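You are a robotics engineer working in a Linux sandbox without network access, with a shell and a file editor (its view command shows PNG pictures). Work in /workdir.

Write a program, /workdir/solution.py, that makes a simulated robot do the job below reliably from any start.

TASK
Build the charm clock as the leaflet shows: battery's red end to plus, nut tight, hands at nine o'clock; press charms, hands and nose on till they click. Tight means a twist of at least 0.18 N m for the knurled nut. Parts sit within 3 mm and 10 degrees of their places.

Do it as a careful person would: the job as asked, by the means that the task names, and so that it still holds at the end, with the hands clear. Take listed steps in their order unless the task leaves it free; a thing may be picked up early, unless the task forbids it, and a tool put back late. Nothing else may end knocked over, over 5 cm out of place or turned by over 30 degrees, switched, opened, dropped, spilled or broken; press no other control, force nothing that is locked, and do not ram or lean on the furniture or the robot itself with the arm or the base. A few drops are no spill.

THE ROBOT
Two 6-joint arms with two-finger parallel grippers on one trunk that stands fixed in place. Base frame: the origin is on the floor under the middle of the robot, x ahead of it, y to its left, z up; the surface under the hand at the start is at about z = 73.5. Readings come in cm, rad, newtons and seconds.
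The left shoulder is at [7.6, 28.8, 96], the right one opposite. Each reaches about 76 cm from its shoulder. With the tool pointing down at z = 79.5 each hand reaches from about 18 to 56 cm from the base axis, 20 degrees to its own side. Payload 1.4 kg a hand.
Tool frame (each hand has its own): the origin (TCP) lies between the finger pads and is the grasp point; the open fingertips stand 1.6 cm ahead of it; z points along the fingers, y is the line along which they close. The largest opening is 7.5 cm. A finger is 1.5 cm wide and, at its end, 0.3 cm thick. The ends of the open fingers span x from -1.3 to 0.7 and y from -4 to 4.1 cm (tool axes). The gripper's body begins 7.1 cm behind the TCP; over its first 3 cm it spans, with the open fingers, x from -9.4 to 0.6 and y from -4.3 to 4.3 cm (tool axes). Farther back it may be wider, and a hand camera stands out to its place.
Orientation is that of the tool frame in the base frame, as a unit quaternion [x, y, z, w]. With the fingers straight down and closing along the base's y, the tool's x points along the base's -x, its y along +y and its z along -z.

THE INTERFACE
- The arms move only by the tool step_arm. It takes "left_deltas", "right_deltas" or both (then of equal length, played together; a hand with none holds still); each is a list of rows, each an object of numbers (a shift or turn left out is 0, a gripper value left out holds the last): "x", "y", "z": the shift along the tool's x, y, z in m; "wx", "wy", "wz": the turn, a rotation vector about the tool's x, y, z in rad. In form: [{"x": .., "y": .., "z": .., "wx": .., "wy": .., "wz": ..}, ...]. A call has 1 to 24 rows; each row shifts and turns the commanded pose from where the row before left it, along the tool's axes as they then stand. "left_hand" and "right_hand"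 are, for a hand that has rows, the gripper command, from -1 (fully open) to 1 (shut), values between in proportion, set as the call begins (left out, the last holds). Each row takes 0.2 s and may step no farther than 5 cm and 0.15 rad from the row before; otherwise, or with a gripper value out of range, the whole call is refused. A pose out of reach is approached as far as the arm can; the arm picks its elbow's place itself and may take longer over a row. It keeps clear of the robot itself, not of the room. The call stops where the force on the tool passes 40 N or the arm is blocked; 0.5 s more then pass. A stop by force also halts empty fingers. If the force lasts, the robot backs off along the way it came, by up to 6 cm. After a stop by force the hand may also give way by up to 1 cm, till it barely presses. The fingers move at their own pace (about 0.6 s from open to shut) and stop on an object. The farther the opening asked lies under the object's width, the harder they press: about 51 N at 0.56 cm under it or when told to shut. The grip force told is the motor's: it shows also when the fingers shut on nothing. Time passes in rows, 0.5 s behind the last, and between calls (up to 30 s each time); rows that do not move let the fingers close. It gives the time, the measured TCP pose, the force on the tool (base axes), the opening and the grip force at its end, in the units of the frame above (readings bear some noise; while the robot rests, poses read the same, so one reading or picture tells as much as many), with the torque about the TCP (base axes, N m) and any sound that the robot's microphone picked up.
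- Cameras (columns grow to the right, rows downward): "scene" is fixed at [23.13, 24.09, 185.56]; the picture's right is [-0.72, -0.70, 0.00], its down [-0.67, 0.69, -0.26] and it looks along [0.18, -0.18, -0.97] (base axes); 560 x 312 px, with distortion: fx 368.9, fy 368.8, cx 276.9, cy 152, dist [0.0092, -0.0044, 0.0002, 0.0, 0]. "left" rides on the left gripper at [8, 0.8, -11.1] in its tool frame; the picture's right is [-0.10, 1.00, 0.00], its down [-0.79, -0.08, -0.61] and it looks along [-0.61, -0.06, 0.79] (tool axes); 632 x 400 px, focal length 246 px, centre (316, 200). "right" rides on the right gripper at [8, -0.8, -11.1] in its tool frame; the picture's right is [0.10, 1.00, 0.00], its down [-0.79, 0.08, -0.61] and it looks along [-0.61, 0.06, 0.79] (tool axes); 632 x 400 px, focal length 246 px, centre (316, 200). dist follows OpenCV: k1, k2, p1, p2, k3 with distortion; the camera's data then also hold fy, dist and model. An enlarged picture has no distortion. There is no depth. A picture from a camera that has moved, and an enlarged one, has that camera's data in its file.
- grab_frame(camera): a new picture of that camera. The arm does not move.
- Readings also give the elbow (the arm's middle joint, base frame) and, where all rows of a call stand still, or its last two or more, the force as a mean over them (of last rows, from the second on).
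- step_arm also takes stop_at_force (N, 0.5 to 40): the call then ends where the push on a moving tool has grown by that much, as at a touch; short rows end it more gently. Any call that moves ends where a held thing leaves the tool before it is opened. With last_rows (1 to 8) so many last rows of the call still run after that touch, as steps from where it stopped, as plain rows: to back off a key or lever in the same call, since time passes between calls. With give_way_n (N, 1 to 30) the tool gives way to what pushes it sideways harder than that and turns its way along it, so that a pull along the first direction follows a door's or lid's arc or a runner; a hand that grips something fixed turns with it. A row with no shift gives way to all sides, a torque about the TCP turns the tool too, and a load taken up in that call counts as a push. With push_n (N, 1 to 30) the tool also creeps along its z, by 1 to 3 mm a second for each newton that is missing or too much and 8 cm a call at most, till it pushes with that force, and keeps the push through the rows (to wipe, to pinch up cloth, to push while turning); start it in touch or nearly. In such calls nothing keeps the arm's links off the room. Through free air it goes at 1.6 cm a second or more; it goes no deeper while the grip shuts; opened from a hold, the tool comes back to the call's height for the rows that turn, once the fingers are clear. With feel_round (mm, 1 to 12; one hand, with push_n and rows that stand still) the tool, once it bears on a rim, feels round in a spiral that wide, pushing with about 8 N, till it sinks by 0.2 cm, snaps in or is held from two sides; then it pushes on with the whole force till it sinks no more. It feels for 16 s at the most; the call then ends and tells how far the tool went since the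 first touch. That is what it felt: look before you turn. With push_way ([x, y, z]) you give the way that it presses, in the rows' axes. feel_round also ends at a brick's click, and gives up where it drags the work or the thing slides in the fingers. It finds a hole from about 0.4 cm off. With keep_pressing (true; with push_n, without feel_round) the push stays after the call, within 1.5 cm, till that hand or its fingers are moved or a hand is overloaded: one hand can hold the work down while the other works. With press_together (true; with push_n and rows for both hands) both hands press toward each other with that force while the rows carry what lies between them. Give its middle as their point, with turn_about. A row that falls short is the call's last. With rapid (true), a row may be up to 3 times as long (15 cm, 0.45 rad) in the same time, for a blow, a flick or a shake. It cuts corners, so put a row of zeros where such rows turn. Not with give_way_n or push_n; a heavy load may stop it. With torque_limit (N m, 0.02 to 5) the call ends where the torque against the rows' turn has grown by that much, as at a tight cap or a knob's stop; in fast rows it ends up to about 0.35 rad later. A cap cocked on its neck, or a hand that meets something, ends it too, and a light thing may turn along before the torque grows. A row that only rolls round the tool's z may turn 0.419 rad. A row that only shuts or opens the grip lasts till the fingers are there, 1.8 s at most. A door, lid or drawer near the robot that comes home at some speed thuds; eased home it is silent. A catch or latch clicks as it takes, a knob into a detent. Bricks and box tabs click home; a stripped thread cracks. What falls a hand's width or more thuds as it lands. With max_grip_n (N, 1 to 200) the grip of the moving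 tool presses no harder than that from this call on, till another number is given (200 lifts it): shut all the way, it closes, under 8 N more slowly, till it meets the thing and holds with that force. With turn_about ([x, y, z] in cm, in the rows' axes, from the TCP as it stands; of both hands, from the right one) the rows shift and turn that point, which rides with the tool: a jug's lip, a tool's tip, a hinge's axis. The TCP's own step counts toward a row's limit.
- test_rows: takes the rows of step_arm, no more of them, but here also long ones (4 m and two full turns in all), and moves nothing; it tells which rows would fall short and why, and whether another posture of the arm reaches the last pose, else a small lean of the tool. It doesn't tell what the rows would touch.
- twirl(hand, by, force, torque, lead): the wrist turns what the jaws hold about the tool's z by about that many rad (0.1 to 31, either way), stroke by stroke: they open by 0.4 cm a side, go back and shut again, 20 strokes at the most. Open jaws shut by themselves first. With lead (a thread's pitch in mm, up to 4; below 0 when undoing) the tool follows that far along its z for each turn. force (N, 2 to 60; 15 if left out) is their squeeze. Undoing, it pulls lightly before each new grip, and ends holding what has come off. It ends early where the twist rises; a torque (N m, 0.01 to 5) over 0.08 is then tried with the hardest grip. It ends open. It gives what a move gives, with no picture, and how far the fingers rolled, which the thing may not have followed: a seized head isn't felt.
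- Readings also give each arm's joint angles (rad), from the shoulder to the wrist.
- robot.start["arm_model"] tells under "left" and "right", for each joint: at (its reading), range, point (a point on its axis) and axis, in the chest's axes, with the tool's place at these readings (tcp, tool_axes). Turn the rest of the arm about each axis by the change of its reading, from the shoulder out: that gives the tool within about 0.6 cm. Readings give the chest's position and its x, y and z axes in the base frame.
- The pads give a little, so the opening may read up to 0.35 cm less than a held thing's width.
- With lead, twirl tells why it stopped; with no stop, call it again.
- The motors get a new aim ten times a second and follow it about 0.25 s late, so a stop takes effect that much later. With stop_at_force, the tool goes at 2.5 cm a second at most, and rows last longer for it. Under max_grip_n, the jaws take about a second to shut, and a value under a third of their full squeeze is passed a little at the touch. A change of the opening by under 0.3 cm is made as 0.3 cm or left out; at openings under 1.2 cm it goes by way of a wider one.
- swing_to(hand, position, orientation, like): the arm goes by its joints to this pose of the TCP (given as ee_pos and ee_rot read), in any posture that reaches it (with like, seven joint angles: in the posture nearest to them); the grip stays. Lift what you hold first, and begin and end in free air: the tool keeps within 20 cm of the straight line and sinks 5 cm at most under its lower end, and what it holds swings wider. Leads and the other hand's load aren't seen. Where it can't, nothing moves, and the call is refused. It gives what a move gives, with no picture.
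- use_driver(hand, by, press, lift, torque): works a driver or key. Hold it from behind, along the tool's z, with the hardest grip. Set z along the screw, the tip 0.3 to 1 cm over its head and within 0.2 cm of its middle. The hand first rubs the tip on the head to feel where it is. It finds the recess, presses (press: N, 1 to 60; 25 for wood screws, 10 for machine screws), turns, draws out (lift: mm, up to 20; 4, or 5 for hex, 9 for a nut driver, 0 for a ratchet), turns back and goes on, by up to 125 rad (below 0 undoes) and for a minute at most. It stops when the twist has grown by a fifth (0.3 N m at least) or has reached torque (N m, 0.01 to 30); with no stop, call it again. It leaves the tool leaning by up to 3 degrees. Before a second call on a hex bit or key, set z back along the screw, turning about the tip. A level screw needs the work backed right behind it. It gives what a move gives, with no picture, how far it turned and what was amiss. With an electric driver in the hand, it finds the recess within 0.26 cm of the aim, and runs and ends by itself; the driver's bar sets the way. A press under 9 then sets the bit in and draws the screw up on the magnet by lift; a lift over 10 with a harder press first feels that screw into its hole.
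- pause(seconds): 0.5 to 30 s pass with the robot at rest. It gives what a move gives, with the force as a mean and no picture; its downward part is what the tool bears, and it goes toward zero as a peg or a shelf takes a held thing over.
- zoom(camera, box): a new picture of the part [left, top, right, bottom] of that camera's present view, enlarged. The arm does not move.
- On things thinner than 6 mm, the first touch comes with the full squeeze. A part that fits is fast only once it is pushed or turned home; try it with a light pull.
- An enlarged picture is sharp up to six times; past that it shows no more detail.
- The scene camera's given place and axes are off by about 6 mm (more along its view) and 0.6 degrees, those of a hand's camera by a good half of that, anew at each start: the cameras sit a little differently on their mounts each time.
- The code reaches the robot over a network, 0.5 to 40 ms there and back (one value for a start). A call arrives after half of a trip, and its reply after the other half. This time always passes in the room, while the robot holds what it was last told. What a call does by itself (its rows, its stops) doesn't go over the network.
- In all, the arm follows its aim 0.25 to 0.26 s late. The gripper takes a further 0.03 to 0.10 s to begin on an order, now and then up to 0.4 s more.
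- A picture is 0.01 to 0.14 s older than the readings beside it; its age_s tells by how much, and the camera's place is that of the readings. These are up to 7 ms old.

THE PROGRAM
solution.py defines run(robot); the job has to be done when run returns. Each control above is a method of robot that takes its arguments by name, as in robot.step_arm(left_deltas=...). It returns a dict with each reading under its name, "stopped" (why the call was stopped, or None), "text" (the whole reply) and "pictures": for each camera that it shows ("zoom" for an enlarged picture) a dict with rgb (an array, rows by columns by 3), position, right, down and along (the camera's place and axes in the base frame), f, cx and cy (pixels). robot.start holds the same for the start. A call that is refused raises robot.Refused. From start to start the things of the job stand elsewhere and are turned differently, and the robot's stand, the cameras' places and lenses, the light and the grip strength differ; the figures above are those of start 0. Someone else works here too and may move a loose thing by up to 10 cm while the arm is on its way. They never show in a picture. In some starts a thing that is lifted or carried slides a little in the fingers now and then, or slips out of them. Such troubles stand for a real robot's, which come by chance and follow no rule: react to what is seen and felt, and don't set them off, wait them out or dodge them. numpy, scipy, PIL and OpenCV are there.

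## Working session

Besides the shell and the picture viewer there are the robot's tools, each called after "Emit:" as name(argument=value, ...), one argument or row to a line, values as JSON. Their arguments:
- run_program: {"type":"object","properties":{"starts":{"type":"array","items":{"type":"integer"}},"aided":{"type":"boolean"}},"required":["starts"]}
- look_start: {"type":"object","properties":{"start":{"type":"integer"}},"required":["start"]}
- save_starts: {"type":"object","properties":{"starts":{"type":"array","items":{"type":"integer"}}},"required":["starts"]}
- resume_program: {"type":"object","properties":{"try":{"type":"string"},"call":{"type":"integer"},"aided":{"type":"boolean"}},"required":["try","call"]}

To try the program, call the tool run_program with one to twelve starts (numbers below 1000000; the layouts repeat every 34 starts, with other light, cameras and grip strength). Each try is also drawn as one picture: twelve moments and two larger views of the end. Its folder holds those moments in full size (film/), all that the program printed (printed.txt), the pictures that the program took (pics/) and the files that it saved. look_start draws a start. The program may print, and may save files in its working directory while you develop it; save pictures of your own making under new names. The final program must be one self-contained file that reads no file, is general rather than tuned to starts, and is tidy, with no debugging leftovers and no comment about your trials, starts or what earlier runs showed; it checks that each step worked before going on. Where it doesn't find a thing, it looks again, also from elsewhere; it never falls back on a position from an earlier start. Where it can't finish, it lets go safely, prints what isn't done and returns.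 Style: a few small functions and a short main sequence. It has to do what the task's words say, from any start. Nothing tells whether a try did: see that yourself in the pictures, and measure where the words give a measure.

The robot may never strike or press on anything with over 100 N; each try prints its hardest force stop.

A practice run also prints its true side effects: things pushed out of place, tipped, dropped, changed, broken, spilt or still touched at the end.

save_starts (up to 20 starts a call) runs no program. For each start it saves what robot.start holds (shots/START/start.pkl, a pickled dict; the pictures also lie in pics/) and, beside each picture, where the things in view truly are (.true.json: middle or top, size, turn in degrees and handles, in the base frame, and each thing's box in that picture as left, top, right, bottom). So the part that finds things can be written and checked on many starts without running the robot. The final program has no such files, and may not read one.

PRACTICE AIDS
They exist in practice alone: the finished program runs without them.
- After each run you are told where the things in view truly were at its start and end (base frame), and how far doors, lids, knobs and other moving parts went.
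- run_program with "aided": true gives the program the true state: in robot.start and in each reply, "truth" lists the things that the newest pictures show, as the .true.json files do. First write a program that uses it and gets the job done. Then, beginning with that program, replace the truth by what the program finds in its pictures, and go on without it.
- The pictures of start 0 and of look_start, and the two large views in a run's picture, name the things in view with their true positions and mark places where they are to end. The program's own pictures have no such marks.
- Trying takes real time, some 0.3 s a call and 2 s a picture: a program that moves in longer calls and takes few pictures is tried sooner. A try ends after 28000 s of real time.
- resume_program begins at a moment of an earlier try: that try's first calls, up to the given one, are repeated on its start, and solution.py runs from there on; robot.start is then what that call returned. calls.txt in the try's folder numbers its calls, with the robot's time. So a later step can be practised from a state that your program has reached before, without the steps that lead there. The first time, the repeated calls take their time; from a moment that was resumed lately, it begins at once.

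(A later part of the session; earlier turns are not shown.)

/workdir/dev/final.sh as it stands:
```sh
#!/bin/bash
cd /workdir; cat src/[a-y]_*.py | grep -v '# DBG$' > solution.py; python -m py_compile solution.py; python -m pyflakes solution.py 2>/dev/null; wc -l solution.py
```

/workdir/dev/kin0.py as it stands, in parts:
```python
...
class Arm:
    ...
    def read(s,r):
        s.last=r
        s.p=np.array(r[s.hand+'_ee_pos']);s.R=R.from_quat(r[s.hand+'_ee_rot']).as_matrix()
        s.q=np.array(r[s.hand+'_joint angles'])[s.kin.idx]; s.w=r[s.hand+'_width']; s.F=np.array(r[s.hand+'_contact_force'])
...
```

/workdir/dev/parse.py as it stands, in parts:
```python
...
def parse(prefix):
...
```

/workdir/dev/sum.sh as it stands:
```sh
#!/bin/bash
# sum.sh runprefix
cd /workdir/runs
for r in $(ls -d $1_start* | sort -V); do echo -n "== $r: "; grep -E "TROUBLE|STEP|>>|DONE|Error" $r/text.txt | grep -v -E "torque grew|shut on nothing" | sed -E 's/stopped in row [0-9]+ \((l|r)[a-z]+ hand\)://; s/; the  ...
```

Emit:
run_program(
  starts=[22,23,56,57,11,45],
  aided=true,
)

```text
start 22: the program ran to its end; ended at 1813 s after 1021 calls; force stops 0; side effects: none; picture: runs/046_start22/film.png
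truly, at the start (base frame, cm): bear face dial middle [42.2, 36.6, 74.3], turned 83.0 degrees; clock battery middle [61.2, 32.0, 74.2], turned 157.0 degrees; knurled nut middle [64.0, 1.8, 73.9], turned 47.0 degrees; red bear charm middle [46.0, -18.8, 74.0], turned -78.0 degrees; pink heart charm middle [37.8, -6.4, 74.0], turned -97.0 degrees; gold star charm middle [50.7, -16.5, 74.0], turned -88.0 degrees; yellow bear charm middle [18.3, -13.2, 74.0], turned -104.0 degrees; gold star charm middle [34.5, -26.4, 74.0], turned 111.0 degrees; pink heart charm middle [62.3, -7.3, 74.0], turned -121.0 degrees; blue bear charm middle [27.8, -0.6, 74.0], turned -23.0 degrees; pink heart charm middle [44.5, -10.8, 74.0], turned -118.0 degrees; gold star charm middle [37.0, -16.2, 74.0], turned -121.0 degrees; green bear charm middle [50.8, -4.9, 74.0], turned -91.0 degrees; gold star charm middle [50.5, -34.1, 74.0], turned -132.0 degrees; pink heart charm middle [45.5, -5.7, 74.0], turned -99.0 degrees; hour hand middle [58.2, 1.0, 73.9], turned 93.0 degrees
truly, at the end (base frame, cm): bear face dial middle [45.6, 10.0, 77.4], turned -90.0 degrees; clock battery middle [40.0, 10.0, 75.5], turned -90.0 degrees; knurled nut middle [45.6, 9.9, 78.7], turned 47.0 degrees; red bear charm middle [53.9, 9.9, 77.8], turned -91.0 degrees; pink heart charm middle [52.7, 14.1, 77.8], turned -90.0 degrees; gold star charm middle [49.7, 2.9, 77.8], turned -19.0 degrees; yellow bear charm middle [45.6, 1.7, 77.8], turned -91.0 degrees; gold star charm middle [41.2, 2.7, 77.8], turned 126.0 degrees; pink heart charm middle [38.3, 14.2, 77.8], turned -91.0 degrees; blue bear charm middle [37.3, 10.0, 77.8], turned -90.0 degrees; pink heart charm middle [38.3, 5.9, 77.8], turned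 -91.0 degrees; gold star charm middle [49.8, 17.0, 77.8], turned -164.0 degrees; green bear charm middle [45.7, 18.3, 77.8], turned -91.0 degrees; gold star charm middle [41.5, 17.0, 77.8], turned -163.0 degrees; pink heart charm middle [52.6, 5.8, 77.8], turned -90.0 degrees; hour hand middle [45.6, 11.7, 79.8], turned -90.0 degrees
DONE

start 23: the program ran to its end; ended at 2089 s after 1212 calls; force stops 0; side effects: none; picture: runs/046_start23/film.png
truly, at the start (base frame, cm): bear face dial middle [36.6, 51.1, 74.3], turned -174.0 degrees; clock battery middle [60.9, 40.9, 74.2], turned 157.0 degrees; knurled nut middle [60.5, 19.9, 73.9], turned -29.0 degrees; red bear charm middle [33.5, -10.3, 74.0], turned -109.0 degrees; pink heart charm middle [29.8, 15.8, 74.0], turned -84.0 degrees; gold star charm middle [63.3, 2.0, 74.0], turned -146.0 degrees; yellow bear charm middle [20.4, -19.1, 74.0], turned -99.0 degrees; gold star charm middle [48.8, -14.1, 74.0], turned -82.0 degrees; pink heart charm middle [49.5, -3.9, 74.0], turned -124.0 degrees; blue bear charm middle [24.3, 2.6, 74.0], turned 45.0 degrees; pink heart charm middle [31.4, 6.2, 74.0], turned -72.0 degrees; gold star charm middle [39.6, -12.6, 74.0], turned 86.0 degrees; green bear charm middle [53.6, 4.4, 74.0], turned 161.0 degrees; gold star charm middle [57.7, -21.3, 74.0], turned 69.0 degrees; pink heart charm middle [43.9, 0.7, 74.0], turned -81.0 degrees; hour hand middle [64.5, 10.7, 73.9], turned -119.0 degrees
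truly, at the end (base frame, cm): bear face dial middle [45.5, 20.0, 77.4], turned -91.0 degrees; clock battery middle [39.9, 20.1, 75.5], turned -90.0 degrees; knurled nut middle [45.5, 19.9, 78.7], turned -166.0 degrees; red bear charm middle [53.8, 19.8, 77.8], turned -91.0 degrees; pink heart charm middle [38.1, 16.0, 77.8], turned -92.0 degrees; gold star charm middle [41.4, 27.2, 77.8], turned 124.0 degrees; yellow bear charm middle [45.3, 11.7, 77.8], turned -91.0 degrees; gold star charm middle [49.3, 12.6, 77.8], turned 125.0 degrees; pink heart charm middle [38.3, 24.3, 77.8], turned -91.0 degrees; blue bear charm middle [37.2, 20.2, 77.8], turned -92.0 degrees; pink heart charm middle [52.7, 24.0, 77.8], turned -91.0 degrees; gold star charm middle [49.7, 27.0, 77.8], turned 124.0 degrees; green bear charm middle [45.7, 28.3, 77.8], turned -91.0 degrees; gold star charm middle [41.0, 13.0, 77.8], turned 52.0 degrees; pink heart charm middle [52.5, 15.7, 77.8], turned -92.0 degrees; hour hand middle [45.5, 21.7, 79.8], turned -91.0 degrees
DONE

start 56: the program ran to its end; ended at 2309 s after 1353 calls; force stops 0; side effects: none; picture: runs/046_start56/film.png
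truly, at the start (base frame, cm): bear face dial middle [42.2, 36.6, 74.3], turned 83.0 degrees; clock battery middle [61.2, 32.0, 74.2], turned 157.0 degrees; knurled nut middle [64.0, 1.8, 73.9], turned 47.0 degrees; red bear charm middle [46.0, -18.8, 74.0], turned -78.0 degrees; pink heart charm middle [37.8, -6.4, 74.0], turned -97.0 degrees; gold star charm middle [50.7, -16.6, 74.0], turned -88.0 degrees; yellow bear charm middle [18.3, -13.2, 74.0], turned -104.0 degrees; gold star charm middle [34.5, -26.4, 74.0], turned 111.0 degrees; pink heart charm middle [62.3, -7.4, 74.0], turned -121.0 degrees; blue bear charm middle [27.8, -0.7, 74.0], turned -23.0 degrees; pink heart charm middle [44.5, -10.9, 74.0], turned -118.0 degrees; gold star charm middle [37.0, -16.3, 74.0], turned -121.0 degrees; green bear charm middle [50.8, -4.9, 74.0], turned -91.0 degrees; gold star charm middle [50.5, -34.2, 74.0], turned -132.0 degrees; pink heart charm middle [45.5, -5.8, 74.0], turned -99.0 degrees; hour hand middle [58.2, 0.9, 73.9], turned 93.0 degrees
truly, at the end (base frame, cm): bear face dial middle [45.3, 9.9, 77.4], turned -92.0 degrees; knurled nut middle [45.3, 9.9, 78.7], turned 52.0 degrees; red bear charm middle [53.7, 9.6, 77.8], turned -91.0 degrees; pink heart charm middle [52.6, 13.8, 77.8], turned -93.0 degrees; gold star charm middle [49.2, 2.7, 77.8], turned -21.0 degrees; yellow bear charm middle [45.1, 1.6, 77.8], turned -92.0 degrees; gold star charm middle [41.3, 17.4, 77.8], turned 51.0 degrees; pink heart charm middle [38.2, 14.4, 77.8], turned -92.0 degrees; blue bear charm middle [37.1, 10.3, 77.8], turned -91.0 degrees; pink heart charm middle [37.9, 6.1, 77.8], turned -92.0 degrees; gold star charm middle [49.8, 16.8, 77.8], turned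 -164.0 degrees; green bear charm middle [45.7, 18.2, 77.8], turned -92.0 degrees; gold star charm middle [41.0, 2.9, 77.8], turned -94.0 degrees; pink heart charm middle [52.3, 5.5, 77.8], turned -92.0 degrees; hour hand middle [45.4, 11.7, 79.8], turned -92.0 degrees; minute hand middle [48.1, 9.9, 80.8], turned -92.0 degrees
DONE

start 57: the program ran to its end; ended at 1890 s after 1052 calls; force stops 0; side effects: none; picture: runs/046_start57/film.png
truly, at the start (base frame, cm): bear face dial middle [36.6, 51.1, 74.3], turned -174.0 degrees; clock battery middle [60.9, 40.9, 74.2], turned 157.0 degrees; knurled nut middle [60.5, 19.9, 73.9], turned -29.0 degrees; red bear charm middle [33.5, -10.3, 74.0], turned -109.0 degrees; pink heart charm middle [29.8, 15.8, 74.0], turned -84.0 degrees; gold star charm middle [63.3, 2.0, 74.0], turned -146.0 degrees; yellow bear charm middle [20.4, -19.1, 74.0], turned -99.0 degrees; gold star charm middle [48.8, -14.1, 74.0], turned -82.0 degrees; pink heart charm middle [49.5, -3.9, 74.0], turned -124.0 degrees; blue bear charm middle [24.3, 2.6, 74.0], turned 45.0 degrees; pink heart charm middle [31.4, 6.2, 74.0], turned -72.0 degrees; gold star charm middle [39.6, -12.6, 74.0], turned 86.0 degrees; green bear charm middle [53.6, 4.4, 74.0], turned 161.0 degrees; gold star charm middle [57.7, -21.3, 74.0], turned 69.0 degrees; pink heart charm middle [43.9, 0.7, 74.0], turned -81.0 degrees; hour hand middle [64.5, 10.7, 73.9], turned -119.0 degrees
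truly, at the end (base frame, cm): bear face dial middle [45.4, 19.6, 77.4], turned -96.0 degrees; clock battery middle [39.8, 20.1, 75.4], turned -96.0 degrees; knurled nut middle [45.4, 19.5, 78.7], turned -145.0 degrees; red bear charm middle [53.7, 18.7, 77.8], turned -96.0 degrees; pink heart charm middle [37.7, 16.2, 77.8], turned -95.0 degrees; gold star charm middle [42.2, 27.1, 77.8], turned -97.0 degrees; yellow bear charm middle [44.6, 11.3, 77.8], turned -96.0 degrees; gold star charm middle [48.7, 12.1, 77.8], turned 48.0 degrees; pink heart charm middle [38.6, 24.4, 77.8], turned -96.0 degrees; blue bear charm middle [37.2, 20.4, 77.8], turned -96.0 degrees; pink heart charm middle [52.9, 22.9, 77.8], turned -96.0 degrees; gold star charm middle [50.3, 26.4, 77.8], turned -24.0 degrees; green bear charm middle [46.3, 27.8, 77.8], turned -96.0 degrees; gold star charm middle [40.4, 12.9, 77.8], turned 48.0 degrees; pink heart charm middle [52.0, 14.7, 77.8], turned -96.0 degrees; hour hand middle [45.6, 21.3, 79.8], turned -97.0 degrees
DONE

start 11: the program ran to its end; ended at 1721 s after 960 calls; force stops 0; side effects: none; picture: runs/046_start11/film.png
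truly, at the start (base frame, cm): bear face dial middle [49.2, 32.1, 74.3], turned -13.0 degrees; clock battery middle [46.0, 14.7, 74.2], turned 90.0 degrees; knurled nut middle [62.7, -1.4, 73.9], turned -101.0 degrees; red bear charm middle [55.0, -23.5, 74.0], turned -115.0 degrees; pink heart charm middle [31.5, -9.5, 74.0], turned -108.0 degrees; gold star charm middle [52.6, -15.2, 74.0], turned 112.0 degrees; yellow bear charm middle [37.8, -36.3, 74.0], turned -114.0 degrees; gold star charm middle [48.6, -25.6, 74.0], turned -6.0 degrees; pink heart charm middle [38.9, -30.8, 74.0], turned -79.0 degrees; blue bear charm middle [29.3, -18.1, 74.0], turned -150.0 degrees; pink heart charm middle [40.5, -22.4, 74.0], turned -98.0 degrees; gold star charm middle [18.4, -15.6, 74.0], turned -124.0 degrees; green bear charm middle [60.1, -13.3, 74.0], turned -93.0 degrees; gold star charm middle [45.5, -45.2, 74.0], turned 112.0 degrees; pink heart charm middle [43.3, -15.9, 74.0], turned -78.0 degrees; hour hand middle [65.8, -18.8, 73.9], turned -76.0 degrees
truly, at the end (base frame, cm): bear face dial middle [45.8, -0.2, 77.4], turned -91.0 degrees; clock battery middle [40.2, -0.1, 75.4], turned -91.0 degrees; knurled nut middle [45.8, -0.2, 78.7], turned -69.0 degrees; red bear charm middle [54.1, -0.3, 77.8], turned -90.0 degrees; pink heart charm middle [52.9, 3.9, 77.8], turned -90.0 degrees; gold star charm middle [50.1, 7.1, 77.8], turned -19.0 degrees; yellow bear charm middle [45.7, -8.5, 77.8], turned -91.0 degrees; gold star charm middle [49.8, -7.3, 77.8], turned -19.0 degrees; pink heart charm middle [38.6, 4.1, 77.8], turned -92.0 degrees; blue bear charm middle [37.5, 0.0, 77.8], turned -92.0 degrees; pink heart charm middle [38.4, -4.2,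 77.8], turned -91.0 degrees; gold star charm middle [41.8, 6.9, 77.8], turned -163.0 degrees; green bear charm middle [46.0, 8.1, 77.8], turned -91.0 degrees; gold star charm middle [41.4, -7.4, 77.8], turned 125.0 degrees; pink heart charm middle [52.8, -4.4, 77.8], turned -91.0 degrees; hour hand middle [45.8, 1.6, 79.8], turned -91.0 degrees
DONE

start 45: the program ran to its end; ended at 1917 s after 1081 calls; force stops 0; side effects: none; picture: runs/046_start45/film.png
truly, at the start (base frame, cm): bear face dial middle [49.1, 32.1, 74.3], turned -13.0 degrees; clock battery middle [46.0, 14.8, 74.2], turned 90.0 degrees; knurled nut middle [62.7, -1.4, 73.9], turned -101.0 degrees; red bear charm middle [55.0, -23.4, 74.0], turned -115.0 degrees; pink heart charm middle [31.5, -9.5, 74.0], turned -108.0 degrees; gold star charm middle [52.6, -15.2, 74.0], turned 112.0 degrees; yellow bear charm middle [37.8, -36.3, 74.0], turned -114.0 degrees; gold star charm middle [48.6, -25.6, 74.0], turned -6.0 degrees; pink heart charm middle [38.9, -30.8, 74.0], turned -78.0 degrees; blue bear charm middle [29.3, -18.1, 74.0], turned -150.0 degrees; pink heart charm middle [40.5, -22.4, 74.0], turned -98.0 degrees; gold star charm middle [18.4, -15.6, 74.0], turned -124.0 degrees; green bear charm middle [60.1, -13.2, 74.0], turned -93.0 degrees; gold star charm middle [45.5, -45.2, 74.0], turned 112.0 degrees; pink heart charm middle [43.3, -15.9, 74.0], turned -78.0 degrees; hour hand middle [65.8, -18.7, 73.9], turned -76.0 degrees
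truly, at the end (base frame, cm): bear face dial middle [45.8, -0.1, 77.4], turned -88.0 degrees; clock battery middle [40.1, -0.3, 75.4], turned -88.0 degrees; knurled nut middle [45.7, -0.1, 78.7], turned -80.0 degrees; red bear charm middle [54.1, 0.2, 77.8], turned -89.0 degrees; pink heart charm middle [52.7, 4.3, 77.8], turned -88.0 degrees; gold star charm middle [49.6, 7.4, 77.8], turned -16.0 degrees; yellow bear charm middle [46.1, -8.4, 77.8], turned -88.0 degrees; gold star charm middle [50.2, -7.0, 77.8], turned -16.0 degrees; pink heart charm middle [38.3, 3.8, 77.8], turned -88.0 degrees; blue bear charm middle [37.5, -0.4, 77.8], turned -89.0 degrees; pink heart charm middle [53.0, -4.0, 77.8], turned -89.0 degrees; gold star charm middle [41.4, 6.8, 77.8], turned -161.0 degrees; green bear charm middle [45.5, 8.2, 77.8], turned -88.0 degrees; gold star charm middle [41.7, -7.5, 77.8], turned 128.0 degrees; pink heart charm middle [38.6, -4.5, 77.8], turned -88.0 degrees; hour hand middle [45.7, 1.7, 79.8], turned -87.0 degrees
DONE
```

```bash
cd /workdir; dev/sum.sh 046; for s in 23 56; do echo == $s; grep -E "TROUBLE|MISTAKEN|on clock|slide" runs/046_start$s/text.txt | head -20; done
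```

```text
== 046_start11: [89]bat [117]dia [150]nut [337]gre [396]blu [428]yel [454]red [480]hea [508]hea [536]hea [561]hea [613]sta [672]sta [709]sta [770]sta [829]hou [878]min [931]nos {[958] DONE} 
== 046_start22: [103]bat [145]dia [184]nut [398]gre [460]blu [493]yel [537]red [583]hea [618]hea [667]hea [706]hea [751]sta [813]sta [840]sta [868]sta [913]hou [942]min [990]nos {[1019] DONE} 
== 046_start23: [81]bat [131]dia [170]nut [380]gre [435]blu [482]yel [569]red [607]hea [635]hea [746]hea [772]hea [830]sta [882]sta [931]sta [981]sta [1052]hou [1101]min [1170]nos {[1210] DONE} 
== 046_start45: [112]bat [137]dia [188]nut [375]gre [437]blu [475]yel [501]red [592]hea [623]hea [662]hea [700]hea [735]sta [782]sta [818]sta [845]sta [894]hou [958]min [1028]nos {[1079] DONE} 
== 046_start56: [113]bat [156]dia [199]nut [436]gre [499]blu [536]yel [616]red [689]hea [717]hea [758]hea [836]hea [951]sta [1045]sta [1072]sta [1119]sta [1188]hou [1218]min [1302]nos {[1351] DONE} 
== 046_start57: [81]bat [124]dia [152]nut [350]gre [427]blu [468]yel [516]red [543]hea [570]hea [615]hea [641]hea [710]sta [773]sta [831]sta [868]sta [915]hou [960]min [1011]nos {[1050] DONE} 
== 23
== 56
```

View /workdir/runs/046_start56/film.png

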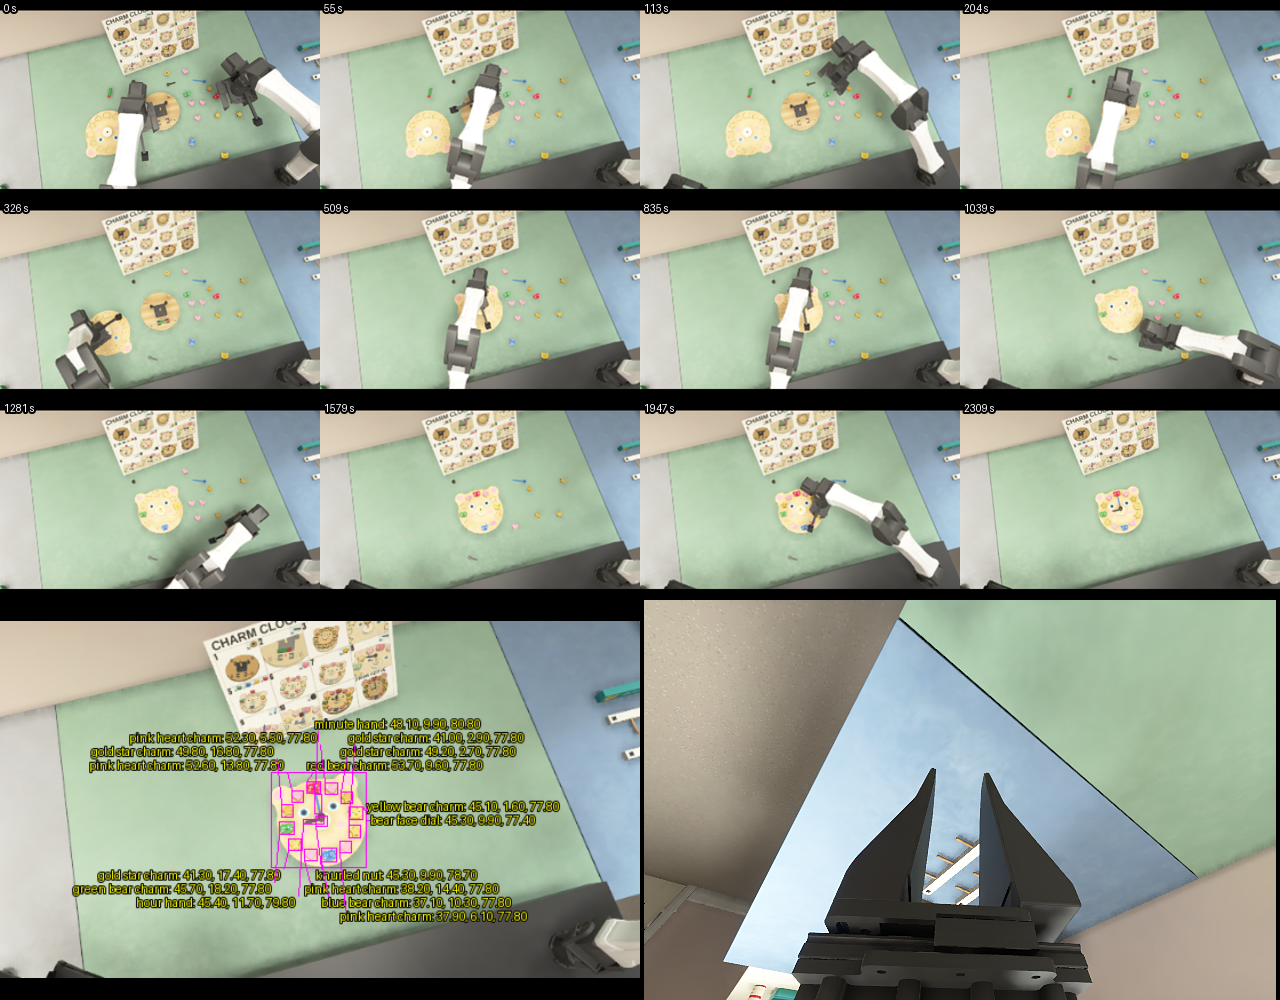

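```bash
cd /workdir; cp -r src src_047; dev/final.sh; awk 'length>130{print FILENAME": "FNR": "length}' solution.py | head; grep -n -E "log\(|log_text|tag\(|report\(|snap\(|DBG|truth|open\(" solution.py | head; python - <<'E'
import ast,builtins,collections
src=open('/workdir/solution.py').read(); t=ast.parse(src)
defs=set(); loads=collections.Counter(); attrs=collections.Counter()
for n in ast.walk(t):
    if isinstance(n,(ast.FunctionDef,ast.ClassDef)): defs.add(n.name)
    elif isinstance(n,ast.Name):
        (loads.update([n.id]) if isinstance(n.ctx,ast.Load) else defs.add(n.id))
    elif isinstance(n,ast.arg): defs.add(n.arg)
    elif isinstance(n,ast.alias): defs.add(n.asname or n.name)
    elif isinstance(n,ast.Attribute): attrs[n.attr]+=1
    elif isinstance(n,ast.ExceptHandler) and n.name: defs.add(n.name)
print('undefined',[k for k in loads if k not in defs and not hasattr(builtins,k)])
print('unused',[k for k in defs if k not in loads and k not in attrs])
E
tail -52 solution.py
```

```text
1831 solution.py
374:    logs = np.log(np.maximum(rgb, 0.2 * rgb.max(-1, keepdims=True)) + 6)
undefined []
unused ['_', '__init__', 'run']


# ---------------------------------------------------------------- the job

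ATTEMPTS = 8


def persist(bench, action, *arguments):
    """Does something, and after a mishap sorts things out and tries again."""
    bench.tried = []
    for attempt in range(ATTEMPTS):
        try:
            if attempt:
                recover(bench)
            return action(bench, *arguments)
        except Exception:
            bench.tried += bench.tried[-1:]
            if attempt == ATTEMPTS - 1:
                raise


def build(bench):
    persist(bench, Bench.set_up)
    for step in STEPS[2:]:
        persist(bench, bring_near, step)
    for step in STEPS:
        persist(bench, fit, step)
        if step.name == 'nut':
            persist(bench, tighten)
        persist(bench, slide_home)


def withdraw(bench):
    """Lets go of what is held and takes both hands out of the way."""
    set_aside(bench)
    for arm in bench.arms:
        arm.park()


def run(robot):
    bench = Bench(robot)
    try:
        build(bench)
        print('The clock is built.')
    except Exception as trouble:
        left = [step.name for step in STEPS[len(bench.fitted):]]
        print(f'Stopped, as {trouble}. Not done:', ', '.join(['tightening the nut'] * (not bench.tight) + left))
    for _ in range(ATTEMPTS):
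        try:
            return withdraw(bench)
        except Exception as trouble:
            print(f'The hands are not clear yet, as {trouble}.')
```

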